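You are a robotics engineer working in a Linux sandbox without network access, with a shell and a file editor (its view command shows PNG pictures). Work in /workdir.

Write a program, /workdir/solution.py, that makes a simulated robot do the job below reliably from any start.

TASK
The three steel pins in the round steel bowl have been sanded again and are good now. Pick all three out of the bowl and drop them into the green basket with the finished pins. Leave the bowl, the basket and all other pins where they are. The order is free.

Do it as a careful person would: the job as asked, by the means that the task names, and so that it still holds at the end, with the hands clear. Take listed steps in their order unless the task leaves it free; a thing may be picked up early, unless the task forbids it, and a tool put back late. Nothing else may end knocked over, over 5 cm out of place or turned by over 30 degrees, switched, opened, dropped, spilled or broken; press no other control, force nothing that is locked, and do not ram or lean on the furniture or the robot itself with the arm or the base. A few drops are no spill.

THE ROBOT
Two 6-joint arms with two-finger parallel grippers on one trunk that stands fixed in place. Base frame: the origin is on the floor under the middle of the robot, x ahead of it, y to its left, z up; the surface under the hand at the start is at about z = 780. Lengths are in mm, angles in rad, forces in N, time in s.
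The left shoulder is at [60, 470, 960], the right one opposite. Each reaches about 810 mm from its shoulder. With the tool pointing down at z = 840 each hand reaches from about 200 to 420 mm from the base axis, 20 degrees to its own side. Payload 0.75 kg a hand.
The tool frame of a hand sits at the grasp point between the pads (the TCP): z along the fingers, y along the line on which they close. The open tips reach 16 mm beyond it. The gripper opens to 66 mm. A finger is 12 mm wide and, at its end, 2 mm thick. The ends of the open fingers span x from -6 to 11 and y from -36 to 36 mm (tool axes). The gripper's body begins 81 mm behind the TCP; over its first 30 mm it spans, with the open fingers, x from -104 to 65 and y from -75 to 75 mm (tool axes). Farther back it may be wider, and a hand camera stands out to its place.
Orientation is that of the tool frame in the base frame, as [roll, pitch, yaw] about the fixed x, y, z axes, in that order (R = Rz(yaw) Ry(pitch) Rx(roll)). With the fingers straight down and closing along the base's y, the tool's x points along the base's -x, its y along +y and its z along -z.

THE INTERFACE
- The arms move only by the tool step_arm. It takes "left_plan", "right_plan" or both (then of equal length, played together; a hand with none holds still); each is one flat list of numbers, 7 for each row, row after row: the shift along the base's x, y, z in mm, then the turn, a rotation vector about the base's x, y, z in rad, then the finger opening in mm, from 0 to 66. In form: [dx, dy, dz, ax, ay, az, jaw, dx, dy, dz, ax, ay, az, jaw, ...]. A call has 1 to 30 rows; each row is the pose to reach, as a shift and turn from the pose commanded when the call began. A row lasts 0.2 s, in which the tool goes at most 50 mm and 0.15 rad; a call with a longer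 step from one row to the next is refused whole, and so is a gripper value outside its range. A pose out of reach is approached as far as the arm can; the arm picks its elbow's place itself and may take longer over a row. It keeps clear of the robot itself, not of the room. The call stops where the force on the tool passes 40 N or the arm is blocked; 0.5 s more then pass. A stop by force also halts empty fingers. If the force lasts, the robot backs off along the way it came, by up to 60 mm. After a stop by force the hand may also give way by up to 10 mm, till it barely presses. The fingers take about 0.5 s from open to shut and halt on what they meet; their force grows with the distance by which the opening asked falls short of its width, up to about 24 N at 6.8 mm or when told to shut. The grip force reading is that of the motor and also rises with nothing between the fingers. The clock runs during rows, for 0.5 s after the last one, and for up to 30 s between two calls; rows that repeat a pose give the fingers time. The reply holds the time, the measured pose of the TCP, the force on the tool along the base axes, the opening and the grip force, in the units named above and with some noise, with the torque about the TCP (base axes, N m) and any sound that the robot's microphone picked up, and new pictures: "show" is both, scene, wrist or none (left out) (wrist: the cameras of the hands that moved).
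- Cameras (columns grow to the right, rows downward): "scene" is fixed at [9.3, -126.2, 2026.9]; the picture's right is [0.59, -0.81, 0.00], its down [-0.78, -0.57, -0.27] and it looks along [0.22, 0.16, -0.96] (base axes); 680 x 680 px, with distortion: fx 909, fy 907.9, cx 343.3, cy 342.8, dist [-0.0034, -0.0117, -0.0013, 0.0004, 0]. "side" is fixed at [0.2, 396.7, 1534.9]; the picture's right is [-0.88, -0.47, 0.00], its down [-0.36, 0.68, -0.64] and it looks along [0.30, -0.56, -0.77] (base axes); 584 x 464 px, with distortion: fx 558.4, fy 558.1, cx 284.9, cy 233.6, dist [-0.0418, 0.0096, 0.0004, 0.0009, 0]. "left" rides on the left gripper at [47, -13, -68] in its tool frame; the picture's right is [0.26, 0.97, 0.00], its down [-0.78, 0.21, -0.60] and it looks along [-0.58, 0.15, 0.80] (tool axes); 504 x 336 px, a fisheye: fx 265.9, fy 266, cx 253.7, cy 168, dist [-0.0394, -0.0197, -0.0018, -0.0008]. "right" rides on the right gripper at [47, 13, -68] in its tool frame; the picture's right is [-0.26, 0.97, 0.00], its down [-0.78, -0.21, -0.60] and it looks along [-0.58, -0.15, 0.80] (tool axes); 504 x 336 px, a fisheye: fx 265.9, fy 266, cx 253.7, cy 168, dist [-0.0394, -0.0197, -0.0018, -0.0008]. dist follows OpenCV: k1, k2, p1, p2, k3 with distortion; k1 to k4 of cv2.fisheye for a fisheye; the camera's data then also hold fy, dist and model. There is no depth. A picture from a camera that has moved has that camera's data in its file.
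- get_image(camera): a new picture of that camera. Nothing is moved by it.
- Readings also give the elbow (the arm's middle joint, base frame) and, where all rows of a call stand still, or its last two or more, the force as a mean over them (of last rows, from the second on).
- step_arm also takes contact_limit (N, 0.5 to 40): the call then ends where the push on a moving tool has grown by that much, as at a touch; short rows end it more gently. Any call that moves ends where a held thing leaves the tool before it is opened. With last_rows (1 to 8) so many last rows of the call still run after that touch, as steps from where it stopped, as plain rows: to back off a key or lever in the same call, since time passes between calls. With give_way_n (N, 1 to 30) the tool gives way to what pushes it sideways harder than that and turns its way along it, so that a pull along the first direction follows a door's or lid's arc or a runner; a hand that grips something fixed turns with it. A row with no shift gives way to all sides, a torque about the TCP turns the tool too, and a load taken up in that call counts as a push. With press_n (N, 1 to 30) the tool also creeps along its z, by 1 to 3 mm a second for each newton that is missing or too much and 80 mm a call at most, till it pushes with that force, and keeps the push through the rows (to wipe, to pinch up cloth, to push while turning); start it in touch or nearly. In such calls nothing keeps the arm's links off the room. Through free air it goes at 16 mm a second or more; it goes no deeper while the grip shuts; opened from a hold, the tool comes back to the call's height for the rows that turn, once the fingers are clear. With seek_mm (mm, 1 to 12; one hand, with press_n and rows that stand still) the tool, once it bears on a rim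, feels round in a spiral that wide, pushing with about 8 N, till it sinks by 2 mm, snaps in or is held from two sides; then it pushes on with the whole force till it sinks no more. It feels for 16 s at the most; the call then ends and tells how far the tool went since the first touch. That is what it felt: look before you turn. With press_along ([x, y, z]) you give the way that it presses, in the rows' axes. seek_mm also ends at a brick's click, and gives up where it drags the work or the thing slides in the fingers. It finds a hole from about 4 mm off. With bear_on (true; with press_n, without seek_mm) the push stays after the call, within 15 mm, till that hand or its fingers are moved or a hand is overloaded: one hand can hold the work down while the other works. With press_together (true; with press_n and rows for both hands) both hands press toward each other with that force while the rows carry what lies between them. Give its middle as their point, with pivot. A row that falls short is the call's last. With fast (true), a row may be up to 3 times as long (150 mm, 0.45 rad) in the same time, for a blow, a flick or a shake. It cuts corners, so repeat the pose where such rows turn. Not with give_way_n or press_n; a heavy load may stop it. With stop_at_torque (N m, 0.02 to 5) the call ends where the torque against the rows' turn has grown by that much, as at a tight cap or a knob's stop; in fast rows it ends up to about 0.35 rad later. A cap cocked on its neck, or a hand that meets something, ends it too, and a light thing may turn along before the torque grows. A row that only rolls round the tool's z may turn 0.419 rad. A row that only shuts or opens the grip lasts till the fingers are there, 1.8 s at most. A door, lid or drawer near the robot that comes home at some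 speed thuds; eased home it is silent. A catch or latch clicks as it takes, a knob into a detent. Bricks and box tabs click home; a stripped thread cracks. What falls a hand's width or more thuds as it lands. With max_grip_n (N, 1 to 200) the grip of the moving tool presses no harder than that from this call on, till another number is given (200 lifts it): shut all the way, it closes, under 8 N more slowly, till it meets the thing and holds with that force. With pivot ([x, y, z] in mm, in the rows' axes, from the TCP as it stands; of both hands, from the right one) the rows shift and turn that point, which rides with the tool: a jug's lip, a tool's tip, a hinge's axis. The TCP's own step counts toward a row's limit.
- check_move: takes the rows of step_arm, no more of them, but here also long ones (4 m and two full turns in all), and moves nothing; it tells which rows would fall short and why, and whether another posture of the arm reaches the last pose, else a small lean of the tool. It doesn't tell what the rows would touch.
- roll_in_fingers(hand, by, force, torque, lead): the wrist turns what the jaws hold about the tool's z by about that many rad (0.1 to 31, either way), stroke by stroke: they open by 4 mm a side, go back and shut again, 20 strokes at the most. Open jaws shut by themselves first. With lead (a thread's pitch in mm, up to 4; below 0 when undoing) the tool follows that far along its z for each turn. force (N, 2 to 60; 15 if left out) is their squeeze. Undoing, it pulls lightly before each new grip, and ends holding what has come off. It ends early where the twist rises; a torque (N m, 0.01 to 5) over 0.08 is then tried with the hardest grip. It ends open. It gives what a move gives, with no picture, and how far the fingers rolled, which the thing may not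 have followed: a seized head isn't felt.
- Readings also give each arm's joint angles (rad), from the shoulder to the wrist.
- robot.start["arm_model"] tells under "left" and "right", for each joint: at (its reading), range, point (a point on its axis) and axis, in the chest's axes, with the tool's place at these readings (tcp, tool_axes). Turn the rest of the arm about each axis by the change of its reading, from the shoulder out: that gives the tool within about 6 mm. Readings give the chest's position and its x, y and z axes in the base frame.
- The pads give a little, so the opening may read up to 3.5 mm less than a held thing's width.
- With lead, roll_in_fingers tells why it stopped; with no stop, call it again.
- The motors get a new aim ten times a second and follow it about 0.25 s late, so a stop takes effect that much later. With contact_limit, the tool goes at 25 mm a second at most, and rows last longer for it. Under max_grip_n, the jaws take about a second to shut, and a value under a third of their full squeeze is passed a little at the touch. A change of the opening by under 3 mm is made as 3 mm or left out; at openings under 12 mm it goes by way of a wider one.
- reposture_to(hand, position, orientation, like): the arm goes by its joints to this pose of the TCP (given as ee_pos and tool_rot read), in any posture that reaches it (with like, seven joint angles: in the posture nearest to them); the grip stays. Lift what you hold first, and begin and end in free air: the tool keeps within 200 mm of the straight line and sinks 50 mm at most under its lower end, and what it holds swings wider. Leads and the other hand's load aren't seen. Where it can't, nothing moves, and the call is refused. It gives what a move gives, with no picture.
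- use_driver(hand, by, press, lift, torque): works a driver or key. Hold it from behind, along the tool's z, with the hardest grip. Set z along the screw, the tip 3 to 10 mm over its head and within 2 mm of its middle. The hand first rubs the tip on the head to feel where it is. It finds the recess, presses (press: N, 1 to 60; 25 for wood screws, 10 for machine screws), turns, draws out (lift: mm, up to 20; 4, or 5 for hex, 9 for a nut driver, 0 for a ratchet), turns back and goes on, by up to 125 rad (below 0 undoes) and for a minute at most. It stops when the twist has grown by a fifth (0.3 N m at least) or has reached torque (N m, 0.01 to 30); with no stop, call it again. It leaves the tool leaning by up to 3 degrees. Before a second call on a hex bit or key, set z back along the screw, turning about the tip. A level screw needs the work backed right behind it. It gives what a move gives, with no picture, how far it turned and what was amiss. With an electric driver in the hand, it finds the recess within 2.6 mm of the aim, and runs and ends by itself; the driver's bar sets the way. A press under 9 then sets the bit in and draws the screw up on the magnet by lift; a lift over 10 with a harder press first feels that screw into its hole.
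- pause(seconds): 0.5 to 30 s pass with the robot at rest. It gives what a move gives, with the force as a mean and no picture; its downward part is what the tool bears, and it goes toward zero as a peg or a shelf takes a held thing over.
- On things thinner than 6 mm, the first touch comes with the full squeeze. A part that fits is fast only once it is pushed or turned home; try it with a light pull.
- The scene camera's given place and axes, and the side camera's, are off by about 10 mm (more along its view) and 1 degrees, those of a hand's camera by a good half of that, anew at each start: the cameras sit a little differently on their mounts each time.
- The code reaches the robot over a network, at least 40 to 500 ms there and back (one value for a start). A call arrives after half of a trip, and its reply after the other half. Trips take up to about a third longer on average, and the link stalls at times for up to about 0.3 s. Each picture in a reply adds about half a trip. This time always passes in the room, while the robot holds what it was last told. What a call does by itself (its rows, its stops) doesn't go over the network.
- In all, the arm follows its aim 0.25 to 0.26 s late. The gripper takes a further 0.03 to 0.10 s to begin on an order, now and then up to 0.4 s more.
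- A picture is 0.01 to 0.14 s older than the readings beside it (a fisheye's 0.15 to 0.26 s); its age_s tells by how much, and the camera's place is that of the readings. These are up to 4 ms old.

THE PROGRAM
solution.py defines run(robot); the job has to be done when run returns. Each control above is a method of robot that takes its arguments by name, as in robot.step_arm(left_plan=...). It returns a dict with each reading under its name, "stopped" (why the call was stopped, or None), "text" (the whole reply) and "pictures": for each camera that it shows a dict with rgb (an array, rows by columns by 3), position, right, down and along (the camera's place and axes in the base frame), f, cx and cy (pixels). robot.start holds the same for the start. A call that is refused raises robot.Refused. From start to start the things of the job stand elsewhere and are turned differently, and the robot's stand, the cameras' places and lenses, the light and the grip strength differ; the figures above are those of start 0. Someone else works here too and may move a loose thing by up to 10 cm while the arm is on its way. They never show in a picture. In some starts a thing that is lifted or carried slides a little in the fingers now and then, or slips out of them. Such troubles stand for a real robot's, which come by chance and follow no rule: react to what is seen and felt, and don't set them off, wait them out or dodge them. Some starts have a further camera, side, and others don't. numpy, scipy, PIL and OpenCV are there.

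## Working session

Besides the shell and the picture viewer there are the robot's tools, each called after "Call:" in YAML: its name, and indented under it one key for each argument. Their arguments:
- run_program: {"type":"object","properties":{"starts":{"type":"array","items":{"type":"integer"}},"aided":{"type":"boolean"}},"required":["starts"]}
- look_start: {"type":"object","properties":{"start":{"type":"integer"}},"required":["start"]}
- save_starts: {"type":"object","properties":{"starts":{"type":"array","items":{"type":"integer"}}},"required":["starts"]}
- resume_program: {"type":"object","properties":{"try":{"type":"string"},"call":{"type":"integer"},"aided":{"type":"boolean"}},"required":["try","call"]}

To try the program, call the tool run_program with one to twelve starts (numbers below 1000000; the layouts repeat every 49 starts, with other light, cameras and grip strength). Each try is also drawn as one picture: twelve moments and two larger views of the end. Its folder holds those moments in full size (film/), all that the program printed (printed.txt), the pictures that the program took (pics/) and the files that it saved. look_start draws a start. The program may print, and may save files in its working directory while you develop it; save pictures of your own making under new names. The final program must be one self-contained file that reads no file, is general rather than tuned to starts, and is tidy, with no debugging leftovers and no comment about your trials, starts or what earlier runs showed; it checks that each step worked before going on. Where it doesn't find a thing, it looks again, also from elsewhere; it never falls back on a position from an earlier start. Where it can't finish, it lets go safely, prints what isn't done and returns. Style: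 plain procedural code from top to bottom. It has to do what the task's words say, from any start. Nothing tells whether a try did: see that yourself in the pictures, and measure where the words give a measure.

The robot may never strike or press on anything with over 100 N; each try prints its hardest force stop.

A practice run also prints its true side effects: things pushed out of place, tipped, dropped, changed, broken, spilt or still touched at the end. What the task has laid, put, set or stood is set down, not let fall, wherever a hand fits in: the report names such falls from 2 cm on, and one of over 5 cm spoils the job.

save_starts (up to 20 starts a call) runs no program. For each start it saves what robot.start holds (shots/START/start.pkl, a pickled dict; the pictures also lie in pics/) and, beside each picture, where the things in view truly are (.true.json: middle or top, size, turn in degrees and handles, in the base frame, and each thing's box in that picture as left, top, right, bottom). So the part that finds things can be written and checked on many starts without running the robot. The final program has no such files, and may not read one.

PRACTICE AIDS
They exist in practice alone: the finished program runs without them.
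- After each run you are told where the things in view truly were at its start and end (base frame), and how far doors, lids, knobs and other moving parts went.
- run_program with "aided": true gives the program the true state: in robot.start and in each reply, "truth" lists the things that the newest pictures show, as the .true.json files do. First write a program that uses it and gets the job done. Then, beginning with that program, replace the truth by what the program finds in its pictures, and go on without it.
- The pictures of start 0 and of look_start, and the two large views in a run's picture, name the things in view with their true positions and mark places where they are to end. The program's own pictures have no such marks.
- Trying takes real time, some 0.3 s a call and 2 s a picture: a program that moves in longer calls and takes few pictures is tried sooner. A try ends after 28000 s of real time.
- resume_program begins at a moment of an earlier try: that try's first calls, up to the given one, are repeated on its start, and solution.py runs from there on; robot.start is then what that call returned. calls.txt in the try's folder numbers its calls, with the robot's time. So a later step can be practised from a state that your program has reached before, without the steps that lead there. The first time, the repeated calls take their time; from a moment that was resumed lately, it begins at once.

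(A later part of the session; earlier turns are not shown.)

```bash
cd /workdir && cat src/c_arm.py src/d_job.py tools/devwrap.py
```

```text
# ---------------------------------------------------------------- moving an arm

def read_pose(reading, hand):
    return np.array(reading[hand + "_ee_pos"], float), Rotation.from_euler("xyz", reading[hand + "_tool_rot"]).as_matrix()


def new_arm(robot, hand):
    """All that is known of one arm: its last reading and command, and its calibration."""
    start = robot.start
    position, axes = read_pose(start, hand)
    camera = camera_view(start["pictures"][hand])
    shoulder = np.array(start["chest position"]) + np.array(start["chest axes"]).T @ start["arm_model"][hand]["point"][1]
    return {"robot": robot, "hand": hand, "shoulder": shoulder, "reading": start, "aim": (position, axes),
            "jaw": 66.0, "lean": np.eye(3),
            "mount": (axes.T @ (camera["position"] - position), axes.T @ camera["axes"])}


def tip_pose(arm):
    """Where the fingertips are, and the tool's true axes."""
    position, axes = read_pose(arm["reading"], arm["hand"])
    return position + arm["lean"] @ axes @ TIP, arm["lean"] @ axes


def opening(arm):
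    return arm["reading"][arm["hand"] + "_opening"]


def shift(arm, move=(0, 0, 0), rotation=(0, 0, 0), pace=25.0, rest=0, **options):
    """Shift and turn the command, by pace mm a row on average; False where the call was stopped."""
    move, rotation = np.array(move, float), np.array(rotation, float)
    count = int(np.clip(np.ceil(max(np.linalg.norm(move) / pace, np.linalg.norm(rotation) / 0.09)), 1, 30 - rest))
    shares = np.arange(1, count + 1) / count
    shares = np.r_[(shares + (1 - np.cos(np.pi * shares)) / 2) / 2, np.ones(rest)]
    plan = [float(value) for share in shares for value in (*(share * move), *(share * rotation), arm["jaw"])]
    arm["reading"] = arm["robot"].step_arm(**{arm["hand"] + "_plan": plan}, **options)
    if arm["reading"]["stopped"] or "out of reach" in arm["reading"]["text"]:
        arm["aim"] = read_pose(arm["reading"], arm["hand"])
        return False
    arm["aim"] = (arm["aim"][0] + move, turn(rotation) @ arm["aim"][1])
    return True


def go(arm, tip, axes, **options):
    """Send the fingertips straight to a place, with the tool truly along the given axes."""
    position, aimed = arm["aim"]
    rotation = Rotation.from_matrix(arm["lean"].T @ axes @ aimed.T).as_rotvec()
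    return shift(arm, tip - axes @ TIP - position, rotation, **options)


def set_jaw(arm, width, **options):
    arm["jaw"] = width
    return shift(arm, **options)


def reaching_axes(arm, tip, heading):
    """Tool axes with the camera facing along heading and the fingers as nearly down as the reach allows."""
    down = np.stack([-direction(heading), direction(heading + np.pi / 2), -UP], 1)
    hinge = direction(bearing(tip - arm["shoulder"]) - np.pi / 2)
    for tilt in np.radians(np.arange(0, 86)):
        axes = turn(tilt * hinge) @ down
        wrist = tip - axes @ TIP - WRIST_TO_TCP * (arm["lean"].T @ axes)[:, 2]
        if np.linalg.norm(wrist - arm["shoulder"]) <= WRIST_REACH:
            return axes
    return None


def steer(arm, error, sink=0.0):
    """Move the fingertips sideways and down. The stiff wrist makes the first millimetres, the soft arm the rest."""
    fingers = arm["aim"][1][:, 2]
    swing = error * min(1.0, 4.0 / max(np.linalg.norm(error), 1e-6))
    rotation = np.cross(fingers, swing) / (WRIST_TO_TCP + TIP[2])
    return shift(arm, np.cross(rotation, WRIST_TO_TCP * fingers) + error - swing - sink * UP, rotation, pace=6.0)


def shoot(arm):
    """A picture from the hand's camera, taken once the arm has come to rest."""
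    for _ in range(6):
        before = tip_pose(arm)[0]
        shift(arm, show="wrist")
        if np.linalg.norm(tip_pose(arm)[0] - before) < 1.5:
            break
    return {"picture": arm["reading"]["pictures"][arm["hand"]], "opening": opening(arm),
            "pose": read_pose(arm["reading"], arm["hand"])}


def hand_view(arm, shot):
    """A shot with its camera and the fingers where the calibration puts them."""
    position, axes = shot["pose"][0], arm["lean"] @ shot["pose"][1]
    fingers = [position + ((FINGER_OUTLINE + [0, shot["opening"] / 2, 0]) * [1, side, 1]) @ axes.T for side in (-1, 1)]
    return dict(shot["picture"], position=position + axes @ arm["mount"][0], axes=axes @ arm["mount"][1], fingers=fingers)


def fixed_view(robot, name):
    return camera_view(robot.get_image(camera=name)["pictures"][name])


# ---------------------------------------------------------------- the job

HULL = np.array([[x, side * y, z] for side in (-1, 1) for x, y, z in
                 [(9, 8, 16), (-2, 8, 16), (15, 22, -15), (-12, 22, -15), (28, 45, -40), (-20, 45, -40), (62, 27, -62),
                  (65, 30, -81), (30, 75, -81), (-30, 75, -81), (-104, 35, -81)]], float)


def park(arm):
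    side = np.sign(arm["shoulder"][1])
    tip = arm["shoulder"] + [210, -30 * side, 90]
    go(arm, tip, reaching_axes(arm, tip, 0.0), pace=35.0)


def view_bowl(arm, bowl, back, aside, above):
    heading = bearing(bowl - arm["shoulder"])
    tip = bowl - back * direction(heading) + aside * direction(heading + np.pi / 2) + above * UP
    go(arm, tip, reaching_axes(arm, tip, heading), rest=2)
    return shoot(arm)


def locate_bowl(arm, shot, guess):
    view = hand_view(arm, shot)
    rough = find_bowl(view, guess, 130)
    return None if rough is None else fit_rim(view, rough)


def calibrate(arm, bowl):
    arm["jaw"] = 66.0
    shots = [view_bowl(arm, bowl, 10, 0, 130)]
    for width in (44.0, 24.0):
        set_jaw(arm, width)
        shots.append(shoot(arm))
    arm["jaw"] = 66.0
    mount = fit_mount(shots, *arm["mount"])
    if mount is None:
        return None
    arm["mount"] = mount
    bowl = locate_bowl(arm, shots[0], bowl)
    shots, middles = [], []
    for back, aside, above in ((50, 25, 115), (30, -25, 85), (22, 0, 45)):
        shots.append(view_bowl(arm, bowl, back, aside, above))
        bowl = locate_bowl(arm, shots[-1], bowl)
        middles.append(bowl)
    found = [rim_edges(hand_view(arm, shot), middle, 2.5) for shot, middle in zip(shots, middles)]

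    def misfit(guess):
        leaning = dict(arm, lean=turn(guess[3:]))
        return np.concatenate([rim_misfit(hand_view(leaning, shot), guess[:3], edges)
                               for shot, edges in zip(shots, found)] + [guess[3:] / 0.03])

    fit = least_squares(misfit, np.r_[bowl, Rotation.from_matrix(arm["lean"]).as_rotvec()], x_scale="jac")
    fit = least_squares(misfit, fit.x, loss="cauchy", x_scale="jac")
    arm["lean"] = turn(fit.x[3:])
    note("lean", np.degrees(fit.x[3:]), fit.x[:3], np.median(np.abs(fit.fun)), len(fit.fun))
    return fit.x[:3]


def note(*a):
    pass


def plan_grasp(arm, pin, others, bowl):
    """Room round the fingers, place and heading for the best grasp of the pin."""
    outward = bearing(pin["centre"] - arm["shoulder"])
    heading = outward + (pin["angle"] - outward + np.pi / 2) % np.pi - np.pi / 2
    along, across = direction(heading), direction(heading + np.pi / 2)
    options = []
    for slide in (0.0, -3.0, 3.0):
        for left in (6.0, 7.5, 9.0):
            for right in (6.0, 7.5, 9.0):
                middle = pin["centre"] + slide * along
                tips = np.array([middle + side * across + end * along for side in (left + 0.5, -right - 0.5) for end in (-5, 0, 5)])
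                room = min([left - 3, right - 3] + [distance_to_pin(tips, other).min() - 3.5 for other in others])
                if bowl is not None:
                    room = min(room, BOWL_FLOOR_RADIUS + 5 - np.linalg.norm((tips - bowl)[:, :2], axis=1).max())
                options.append({"room": room + 0.05 * (left + right) - 0.2 * abs(slide), "heading": heading, "jaw": left + right,
                                "tip": middle + (left - right) / 2 * across, "pin": pin})
    return max(options, key=lambda option: option["room"])


def pick(arm, pins, bowl):
    grasp = max((plan_grasp(arm, pin, [other for other in pins if other is not pin], bowl) for pin in pins),
                key=lambda option: option["room"])
    floor = grasp["pin"]["centre"][2] - PIN_AXIS_HEIGHT
    hover = grasp["tip"] + 28 * UP - 4 * direction(grasp["heading"])
    axes = reaching_axes(arm, hover, grasp["heading"])
    arm["jaw"] = 36.0
    go(arm, hover + 35 * UP, axes)
    go(arm, hover, axes, pace=15.0, rest=1)
    close = find_pins(hand_view(arm, shoot(arm)), grasp["pin"]["centre"], 30)
    if not close:
        return False
    pin = min(close, key=lambda other: flat_distance(other["centre"], grasp["pin"]["centre"]))
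    note("refind", pin["centre"] - grasp["pin"]["centre"], np.degrees(pin["angle"] - grasp["pin"]["angle"]), pin["match"])
    grasp = plan_grasp(arm, pin, [other for other in close if other is not pin], bowl)
    arm["jaw"] = grasp["jaw"]
    for attempt in range(10):
        tip = tip_pose(arm)[0]
        error = (grasp["tip"] - tip) * [1, 1, 0]
        note("steer", error @ direction(grasp["heading"]), error @ direction(grasp["heading"] + np.pi / 2), tip[2] - floor)
        if abs(error @ direction(grasp["heading"] + np.pi / 2)) < 0.7 and np.linalg.norm(error) < 2 and tip[2] - floor < 14:
            break
        steer(arm, error, np.clip(tip[2] - floor - 11.5, 0, 10))
    for height in (4.0, -4.0):
        tip = tip_pose(arm)[0]
        steer(arm, (grasp["tip"] - tip) * [0.6, 0.6, 0], tip[2] - floor - height)
        tip = tip_pose(arm)[0]
        error = (grasp["tip"] - tip) * [1, 1, 0]
        note("down", error @ direction(grasp["heading"]), error @ direction(grasp["heading"] + np.pi / 2), tip[2] - floor, arm["reading"]["right_contact_force"])
    shoot(arm)
    set_jaw(arm, 0.0, rest=2)
    note("shut", opening(arm), tip_pose(arm)[0][2] - floor, grasp["jaw"], grasp["room"])
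    shift(arm, 45 * UP, pace=10.0)
    note("lifted", opening(arm), tip_pose(arm)[0][2] - floor)
    return opening(arm) > 1.2


def release_pose(arm, basket, used):
    x, y = square(BASKET_HALF[0], 5.0)
    inside = basket_inset(x, y) >= 56
    along, across = direction(basket["angle"]), direction(basket["angle"] + np.pi / 2)
    spots = basket["centre"] + x[inside, None] * along + y[inside, None] * across
    spots = [spot for spot in spots if all(flat_distance(spot, other) > 18 for other in used)]
    spot = min(spots, key=lambda place: flat_distance(place, arm["shoulder"]))
    floor = basket["centre"][2] - BASKET_HEIGHT + 5
    for height in np.arange(8.0, 110.0, 2.0):
        tip = np.array([spot[0], spot[1], floor + height])
        axes = reaching_axes(arm, tip, bearing(tip - arm["shoulder"]))
        if axes is None:
            continue
        points = tip + (HULL - TIP) @ axes.T - basket["centre"]
        surface = np.interp(basket_inset(points @ along, points @ across), [25, 48], [12, -BASKET_HEIGHT + 5])
        if (points[:, 2] > surface).all():
            return tip, axes
    return None


def deliver(arm, basket, used):
    tip, axes = release_pose(arm, basket, used)
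    high = basket["centre"][2] + 30
    here, now = tip_pose(arm)
    note("rise", go(arm, np.r_[here[:2], high + 10], now), arm["reading"]["stopped"], opening(arm))
    above = np.r_[tip[:2], max(high, tip[2] + 30)]
    note("carry", go(arm, above, reaching_axes(arm, above, bearing(tip - arm["shoulder"]))), arm["reading"]["stopped"], opening(arm))
    if opening(arm) < 1.2:
        return False
    note("lower", go(arm, tip, axes, pace=12.0), arm["reading"]["stopped"], opening(arm), tip, tip_pose(arm)[0], np.degrees(np.arccos(-axes[2, 2])))
    for _ in range(2):
        gap = tip_pose(arm)[0][2] - tip[2]
        if gap > 3:
            shift(arm, -gap * UP, pace=6.0)
    shoot(arm)
    note("side", fixed_view(arm["robot"], "side") is None, tip_pose(arm)[0], arm["reading"]["right_contact_force"])
    set_jaw(arm, 20.0, rest=2)
    note("open", [line for line in arm["reading"]["text"].split("\n") if "sound" in line or "hear" in line])
    used.append(tip)
    go(arm, above + 15 * UP, reaching_axes(arm, above + 15 * UP, bearing(tip - arm["shoulder"])))
    return True


def run(robot):
    left, arm = new_arm(robot, "left"), new_arm(robot, "right")
    park(left)
    park(arm)
    scene = fixed_view(robot, "scene")
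    seen = find_bowl(scene, np.array([400, 0, TABLE_Z + BOWL_RIM_HEIGHT]), 350)
    bowl = calibrate(arm, seen)
    offset = bowl - seen
    used = []
    for _ in range(7):
        arm["jaw"] = 66.0
        shot = view_bowl(arm, bowl, 22, 0, 45)
        bowl = locate_bowl(arm, shot, bowl)
        pins = find_pins(hand_view(arm, shot), bowl + (PIN_AXIS_HEIGHT - BOWL_DEPTH) * UP, 48)
        note("pins", bowl, [(pin["centre"][:2] - bowl[:2], np.degrees(pin["angle"]), pin["match"]) for pin in pins])
        if not pins:
            break
        if pick(arm, pins, bowl):
            basket = find_basket(fixed_view(robot, "scene"), np.array([450, 100, TABLE_Z + BASKET_HEIGHT - 2]), 350)
            basket["centre"] = basket["centre"] + offset
            deliver(arm, basket, used)
            go(arm, bowl + 65 * UP, reaching_axes(arm, bowl + 65 * UP, bearing(bowl - arm["shoulder"])))
    park(arm)
    fixed_view(robot, "scene")


# ======== development wrapper (never part of the final program) ========
import pickle as _pk, traceback as _tb
_LOG=[]; _TXT=[]
def _f(a):
    if isinstance(a,np.ndarray): return '['+' '.join('%.1f'%v for v in a.ravel())+']' if a.size<10 else 'arr'
    if isinstance(a,(float,np.floating)): return '%.2f'%a
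    if isinstance(a,(list,tuple)): return '('+', '.join(_f(v) for v in a)+')'
    if isinstance(a,dict): return 'view' if 'rgb' in a else 'arm' if 'robot' in a else 'shot' if 'picture' in a else '{'+' '.join(k+':'+_f(v) for k,v in a.items() if k!='pin')+'}'
    return str(a)
_N=[0,0.0]
def note(*a): _TXT.append('#%d t%.0f '%tuple(_N)+' '.join(_f(v) for v in a))
class _Robot:
    def __init__(s,r): s.r=r; s.start=r.start; s.Refused=r.Refused
    def __getattr__(s,n):
        def call(**k):
            out=getattr(s.r,n)(**k); _N[0]+=1; _N[1]=out.get('t',_N[1]); _LOG.append(('call',n,k,out))
            extra=[l for l in out['text'].split('\n') if n!='get_image' and not l.startswith(('t:','left_','right_','chest','right joints','left joints'))]
            if out.get('stopped') or extra: note('  !!',n,out.get('stopped'),extra)
            return out
        return call
def _wrap(name,keep):
    fn=globals()[name]
    def w(*a,**k):
        out=fn(*a,**k)
        if keep: _LOG.append(('fn',name,[x for x in a if not (isinstance(x,dict) and 'robot' in x)],out))
        note('  .',name,out if name!='fit_mount' or out is None else out[0]); return out
    globals()[name]=w
for _n in ('find_bowl','fit_rim','find_basket','fit_mount','find_pins'): _wrap(_n,True)
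for _n in globals().get('_TRACE',()): _wrap(_n,False)
_run=run
def run(robot):
    _LOG.append(('start','',{},robot.start))
    try: _run(_Robot(robot))
    except Exception: _TXT.append(_tb.format_exc()); print(_tb.format_exc()[-600:])
    _pk.dump(_LOG,open('log.pkl','wb')); open('notes.txt','w').write('\n'.join(_TXT)+'\n')
```

```bash
cd /workdir && ls -R runs/005_start3 | head -80; cat runs/005_start3/notes.txt; cat runs/005_start3/printed.txt
```

```text
runs/005_start3:
calls.txt
film
film.png
log.pkl
notes.txt
pics
printed.txt
solution.py

runs/005_start3/film:
00_0s.png
01_10s.png
02_21s.png
03_33s.png
04_43s.png
05_54s.png
06_64s.png
07_75s.png
08_87s.png
09_96s.png
10_108s.png
11_108s.png

runs/005_start3/pics:
000_left.json
000_left.png
000_right.json
000_right.png
000_scene.json
000_scene.png
000_side.json
000_side.png
003_scene.json
003_scene.png
005_right.json
005_right.png
008_right.json
008_right.png
010_right.json
010_right.png
013_right.json
013_right.png
015_right.json
015_right.png
017_right.json
017_right.png
020_right.json
020_right.png
024_right.json
024_right.png
032_right.json
032_right.png
035_scene.json
035_scene.png
040_right.json
040_right.png
041_side.json
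041_side.png
047_right.json
047_right.png
051_right.json
051_right.png
058_right.json
058_right.png
061_scene.json
061_scene.png
066_right.json
066_right.png
067_side.json
067_side.png
073_right.json
073_right.png
077_right.json
077_right.png
084_right.json
084_right.png
087_scene.json
087_scene.png
092_right.json
#3 t5   . find_bowl [294.0 -32.0 835.5]
#9 t14   . fit_mount [40.7 18.8 -68.9]
#9 t14   . find_bowl [308.0 -60.0 835.5]
#9 t14   . fit_rim [308.4 -63.8 835.3]
#11 t16   . find_bowl [310.4 -61.8 835.3]
#11 t16   . fit_rim [311.2 -63.4 833.1]
#13 t19   . find_bowl [311.2 -61.4 833.1]
#13 t19   . fit_rim [310.7 -61.2 834.2]
#15 t21   . find_bowl [310.7 -61.2 834.2]
#15 t21   . fit_rim [310.8 -61.4 834.1]
#15 t21 lean [1.4 -0.9 1.3] [311.7 -58.5 835.8] 0.36 224
#17 t23   . find_bowl [313.7 -58.5 835.8]
#17 t23   . fit_rim [311.9 -58.7 835.5]
#17 t23   . find_pins ({centre:[297.4 -55.7 787.5] angle:1.68 match:0.87}, {centre:[325.4 -59.2 787.5] angle:1.43 match:0.80}, {centre:[311.4 -61.2 787.5] angle:1.64 match:0.63})
#17 t23 pins [311.9 -58.7 835.5] (([-14.5 3.0], 95.97, 0.87), ([13.5 -0.5], 81.74, 0.80), ([-0.5 -2.5], 93.69, 0.63))
#20 t28   . find_pins ({centre:[297.9 -55.7 787.5] angle:1.69 match:0.89}, {centre:[325.9 -60.7 787.5] angle:1.46 match:0.73}, {centre:[312.4 -61.6 787.5] angle:1.63 match:0.71})
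#20 t28 refind [0.5 -0.0 0.0] 0.69 0.89
#20 t28 steer 5.75 -0.59 39.66
#21 t29 steer 2.37 -0.63 28.73
#22 t30 steer -1.26 -0.33 17.60
#23 t31 steer -2.27 0.25 13.19
#24 t32 steer -0.07 0.24 11.20
#25 t33 down 1.17 -0.69 2.83 (-1.50, -2.10, 5.10)
#26 t34 down 0.67 -0.50 1.63 (-4.50, -7.00, 12.40)
#28 t36 shut 5.20 1.21 15.00 3.75
#29 t37 lifted 5.20 18.67
#30 t37   . find_basket {centre:[492.0 235.9 852.0] angle:0.08 match:0.47}
#31 t39 rise True None 5.20
#32 t42 carry True None 5.20
#33 t43 lower True None 5.20 [394.4 145.1 847.3] [392.0 140.2 843.5] 35.00
#35 t44 side False [392.1 140.4 843.5] (-14.50, -26.60, 1.80)
#36 t45 open ()
#40 t51   . find_bowl [307.9 -56.7 835.5]
#40 t51   . fit_rim [308.5 -58.6 835.6]
#40 t51   . find_pins ({centre:[325.0 -59.6 787.6] angle:1.36 match:0.93}, {centre:[310.0 -61.0 787.6] angle:1.69 match:0.78})
#40 t51 pins [308.5 -58.6 835.6] (([16.5 -1.0], 78.00, 0.93), ([1.5 -2.5], 96.82, 0.78))
#43 t55   . find_pins ({centre:[325.0 -59.1 787.6] angle:1.39 match:0.94}, {centre:[310.0 -61.6 787.6] angle:1.60 match:0.88})
#43 t55 refind [0.0 0.5 0.0] 1.85 0.94
#43 t55 steer 4.42 -2.18 38.45
#44 t56 steer 0.63 0.44 28.29
#45 t57 steer 0.22 0.72 19.28
#46 t58 steer -0.06 0.40 11.68
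#47 t59 down 0.97 -0.23 3.68 (2.30, 4.50, 5.00)
#48 t60 down 0.60 0.11 1.08 (-2.90, -4.90, 15.10)
#50 t62 shut 5.20 0.95 15.00 3.75
#51 t64 lifted 5.20 15.64
#52 t64   . find_basket {centre:[491.9 236.0 852.0] angle:0.08 match:0.47}
#53 t65 rise True None 5.20
#54 t68 carry True None 5.20
#55 t69 lower True None 5.20 [414.3 146.8 849.3] [413.3 144.0 851.5] 39.00
#57 t70 side False [413.1 143.7 850.8] (5.00, 5.30, 5.30)
#58 t72 open ()
#62 t77   . find_bowl [308.5 -58.6 835.6]
#62 t77   . fit_rim [306.3 -57.8 835.7]
#62 t77   . find_pins ({centre:[307.3 -59.8 787.7] angle:1.68 match:0.85})
#62 t77 pins [306.3 -57.8 835.7] (([1.0 -2.0], 96.00, 0.85))
#65 t82   . find_pins ({centre:[308.3 -59.8 787.7] angle:1.67 match:0.90})
#65 t82 refind [1.0 0.0 0.0] -0.15 0.90
#65 t82 steer 4.40 -3.10 39.28
#66 t83 steer 1.57 -0.83 28.45
#67 t84 steer -1.07 0.96 19.01
#68 t85 steer -0.45 0.66 12.32
#69 t86 down 0.09 -0.00 3.52 (2.20, 3.60, 5.80)
#70 t87 down -0.18 0.65 1.01 (0.90, -1.20, 13.80)
#72 t89 shut 5.20 0.90 18.00 6.90
#73 t90 lifted 5.20 16.28
#74 t90   . find_basket {centre:[492.0 235.9 852.0] angle:0.08 match:0.47}
#75 t92 rise True None 5.20
#76 t95 carry True None 5.20
#77 t96 lower True None 5.20 [392.9 165.0 849.3] [391.7 162.6 851.4] 41.00
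#79 t97 side False [391.6 162.6 850.9] (2.60, 4.10, 5.40)
#80 t99 open ()
#84 t104   . find_bowl [304.3 -59.8 835.7]
#84 t104   . fit_rim [303.9 -59.2 835.5]
#84 t104   . find_pins ()
#84 t104 pins [303.9 -59.2 835.5] ()
```

View /workdir/runs/005_start3/film.png

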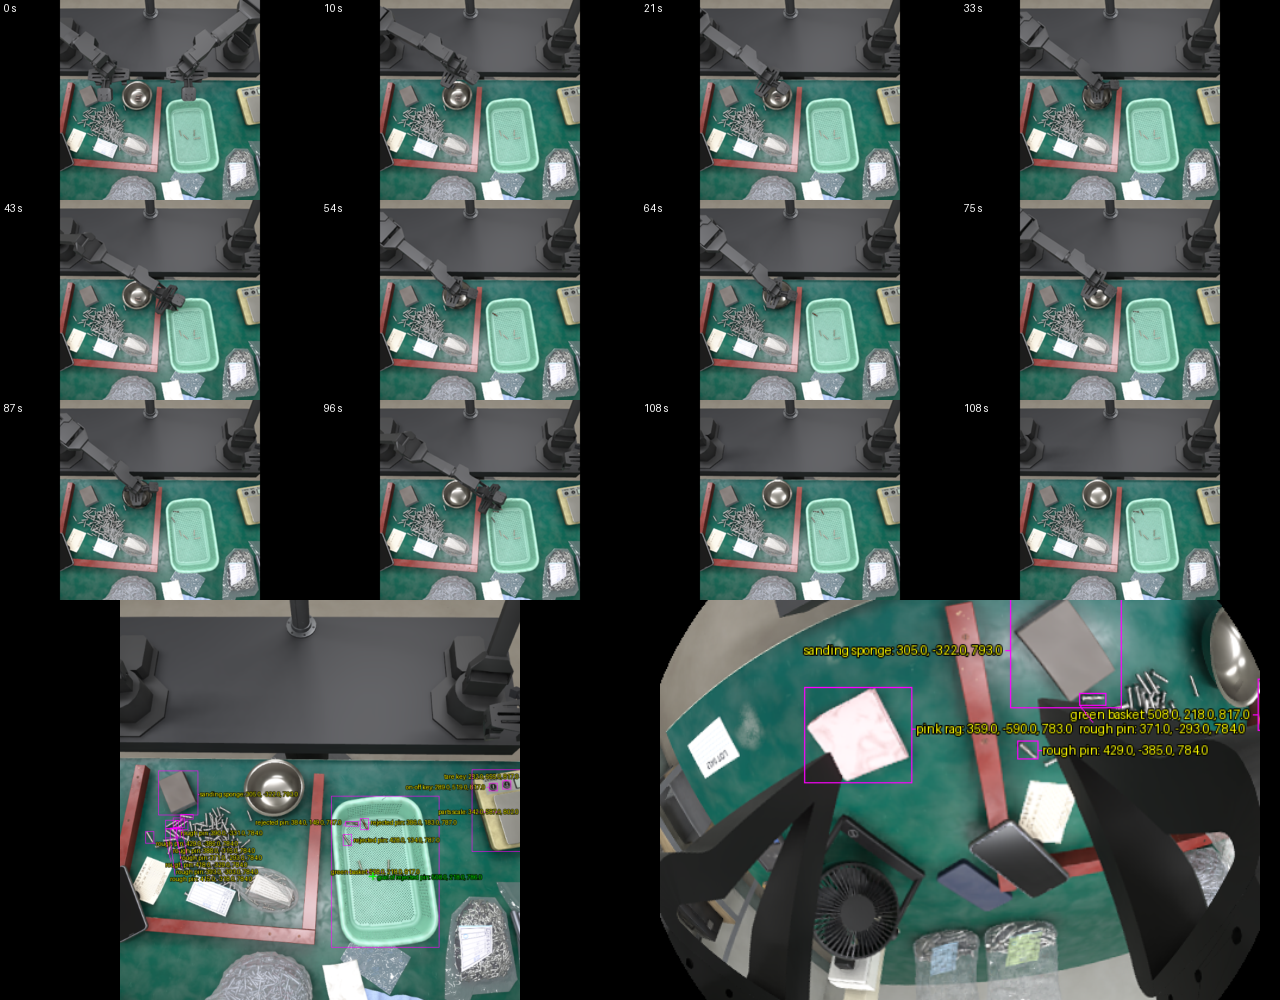

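```bash
cd /workdir && cat tools/mont.py; cat runs/005_start3/calls.txt | head -20; python3 -c "
import cv2,numpy as np
d='runs/005_start3/pics/'
n=['020','024','032','040','047','058','066','092']
im=[cv2.imread(d+x+'_right.png') for x in n]
g=np.vstack([np.hstack(im[i:i+3] if i<6 else im[6:]+[im[0]*0]) for i in (0,3,6)])
cv2.imwrite('view/a.png',g)
"; cat shots/3/pics/*scene.true.json | head -c 3000
```

```text
import pickle, numpy as np, cv2, json, sys
def load(i): return pickle.load(open(f'/workdir/shots/{i}/start.pkl','rb'))
def truth(i,cam='scene'): return json.load(open(f'/workdir/shots/{i}/pics/000_{cam}.true.json'))['things']
def grid(ims,cols):
    h=max(i.shape[0] for i in ims); w=max(i.shape[1] for i in ims)
    rows=(len(ims)+cols-1)//cols
    out=np.zeros((rows*h,cols*w,3),np.uint8)
    for k,im in enumerate(ims):
        r,c=divmod(k,cols); out[r*h:r*h+im.shape[0],c*w:c*w+im.shape[1]]=im
    return out
def save(name,rgb): cv2.imwrite(name,rgb[...,::-1])
1 2.4 s step_arm
2 4.9 s step_arm
3 5.0 s get_image
4 9.5 s step_arm
5 10.2 s step_arm
6 11.2 s step_arm
7 12.0 s step_arm
8 12.8 s step_arm
9 13.6 s step_arm
10 15.5 s step_arm
11 16.2 s step_arm
12 17.9 s step_arm
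13 18.6 s step_arm
14 20.1 s step_arm
15 20.8 s step_arm
16 22.1 s step_arm
17 22.9 s step_arm
18 25.5 s step_arm
19 26.9 s step_arm
20 27.6 s step_arm
{"time_s": 0.0, "things": [{"name": "rejected pin", "centre": [296.0, -52.0, 788.0], "size": [32.0, 11.0, 11.0], "yaw": -82.0, "tilt": 4, "foot_top_z": [782.0, 795.0], "box": [258, 320, 279, 327]}, {"name": "green basket", "centre": [508.0, 218.0, 817.0], "size": [229.0, 355.0, 74.0], "yaw": -85.0, "tilt": 0, "foot_top_z": [780.0, 854.0], "box": [359, 334, 542, 590]}, {"name": "rejected pin", "centre": [310.0, -57.0, 788.0], "size": [32.0, 11.0, 11.0], "yaw": 95.0, "tilt": 4, "foot_top_z": [782.0, 795.0], "box": [254, 330, 274, 336]}, {"name": "rejected pin", "centre": [324.0, -55.0, 788.0], "size": [32.0, 11.0, 11.0], "yaw": -96.0, "tilt": 4, "foot_top_z": [782.0, 795.0], "box": [255, 339, 276, 345]}, {"name": "steel bowl", "centre": [310.0, -55.0, 809.0], "size": [158.0, 154.0, 58.0], "yaw": -90.0, "tilt": 0, "foot_top_z": [780.0, 838.0], "box": [210, 276, 314, 374]}, {"name": "rough pin", "centre": [366.0, -125.0, 784.0], "size": [32.0, 11.0, 11.0], "yaw": -156.0, "tilt": 4, "foot_top_z": [778.0, 791.0], "box": [216, 357, 226, 377]}, {"name": "rough pin", "centre": [403.0, -184.0, 793.0], "size": [32.0, 11.0, 11.0], "yaw": 30.0, "tilt": 39, "foot_top_z": [784.0, 801.0], "box": [172, 377, 185, 397]}, {"name": "rough pin", "centre": [415.0, -195.0, 800.0], "size": [32.0, 11.0, 11.0], "yaw": -138.0, "tilt": 30, "foot_top_z": [788.0, 811.0], "box": [162, 385, 180, 404]}, {"name": "rough pin", "centre": [352.0, -191.0, 784.0], "size": [32.0, 11.0, 11.0], "yaw": 62.0, "tilt": 4, "foot_top_z": [778.0, 791.0], "box": [168, 350, 189, 363]}, {"name": "rough pin", "centre": [389.0, -209.0, 795.0], "size": [32.0, 11.0, 11.0], "yaw":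 -165.0, "tilt": 95, "foot_top_z": [785.0, 804.0], "box": [161, 369, 168, 389]}, {"name": "rough pin", "centre": [357.0, -207.0, 788.0], "size": [32.0, 11.0, 11.0], "yaw": -153.0, "tilt": 23, "foot_top_z": [776.0, 799.0], "box": [164, 353, 174, 370]}, {"name": "rough pin", "centre": [402.0, -162.0, 784.0], "size": [32.0, 11.0, 11.0], "yaw": 36.0, "tilt": 4, "foot_top_z": [778.0, 791.0], "box": [186, 379, 202, 398]}, {"name": "rough pin", "centre": [443.0, -152.0, 797.0], "size": [32.0, 11.0, 11.0], "yaw": 99.0, "tilt": 18, "foot_top_z": [790.0, 805.0], "box": [185, 410, 207, 418]}, {"name": "rough pin", "centre": [388.0, -186.0, 784.0], "size": [32.0, 11.0, 11.0], "yaw": -9.0, "tilt": 15, "foot_top_z": [777.0, 792.0], "box": [176, 369, 186, 390]}, {"name": "rough pin", "centre": [393.0, -218.0, 796.0], "size": [32.0, 11.0, 11.0], "yaw": -170.0, "tilt": 23, "foot_top_z": [787.0, 805.0], "box": [154, 371, 162, 392]}, {"name": "rough pin", "centre": [412.0, -191.0, 792.0], "size": [32.0, 11.0, 11.0], "yaw": 56.0, "tilt": 35, "foot_top_z": [780.0, 804.0], "box": [168, 386, 182, 399]}]}
```

View /workdir/view/a.png

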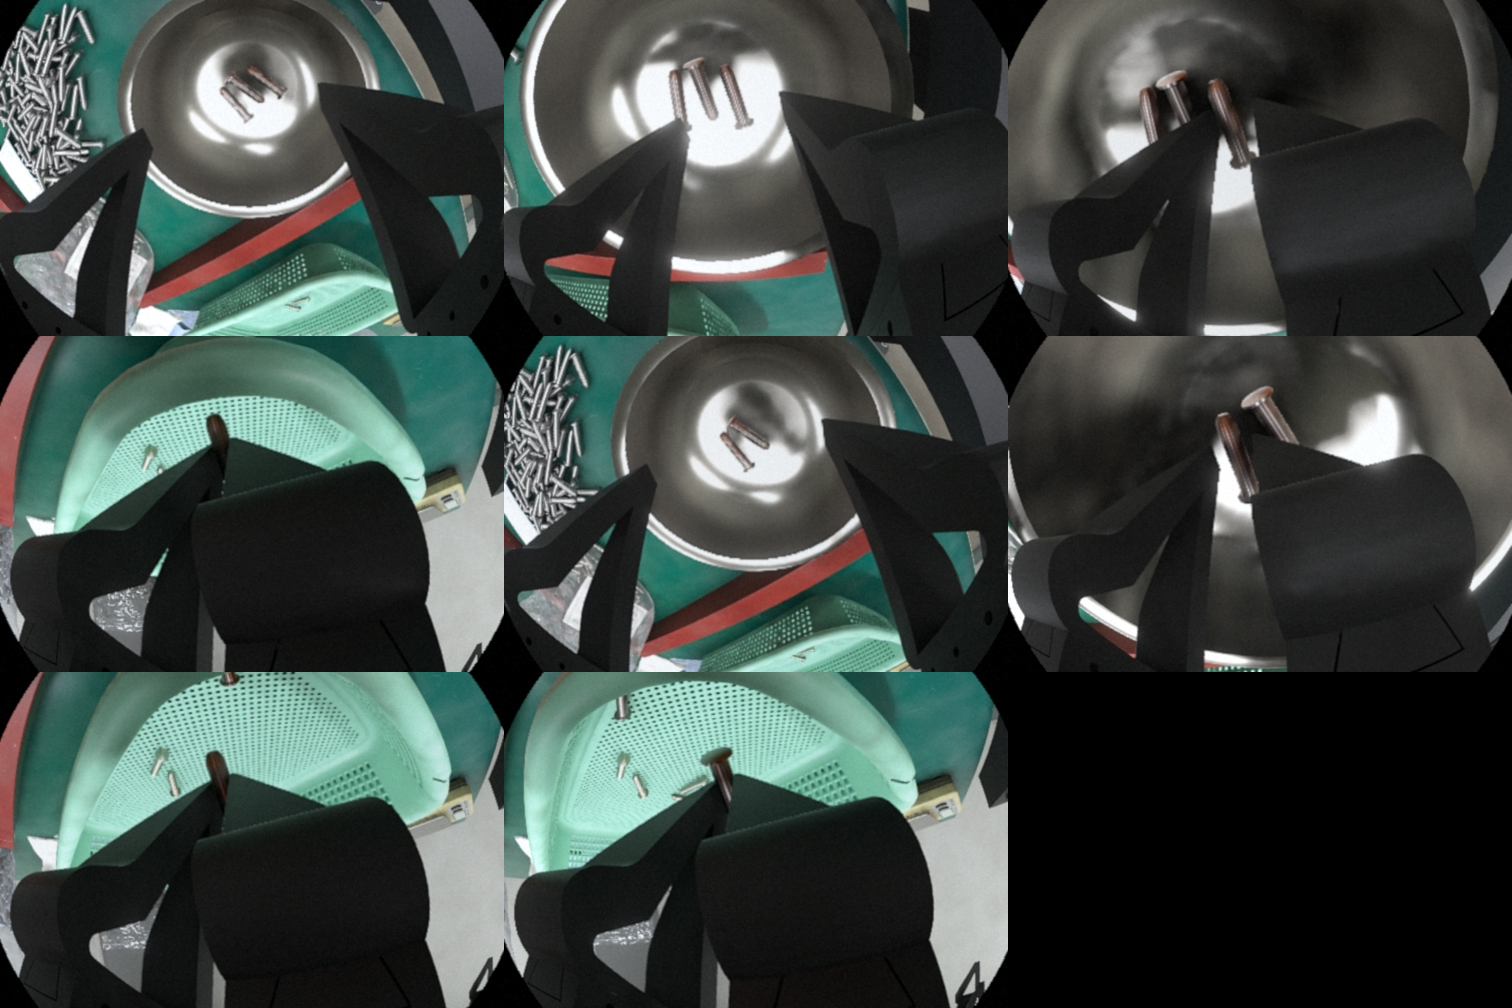

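```bash
cd /workdir && sed -i 's/note("side", fixed_view(arm\["robot"\], "side") is None, /note("side", /' src/d_job.py && cat src/[a-d]_*.py tools/devwrap.py > solution.py
```

```text
(no output)
```

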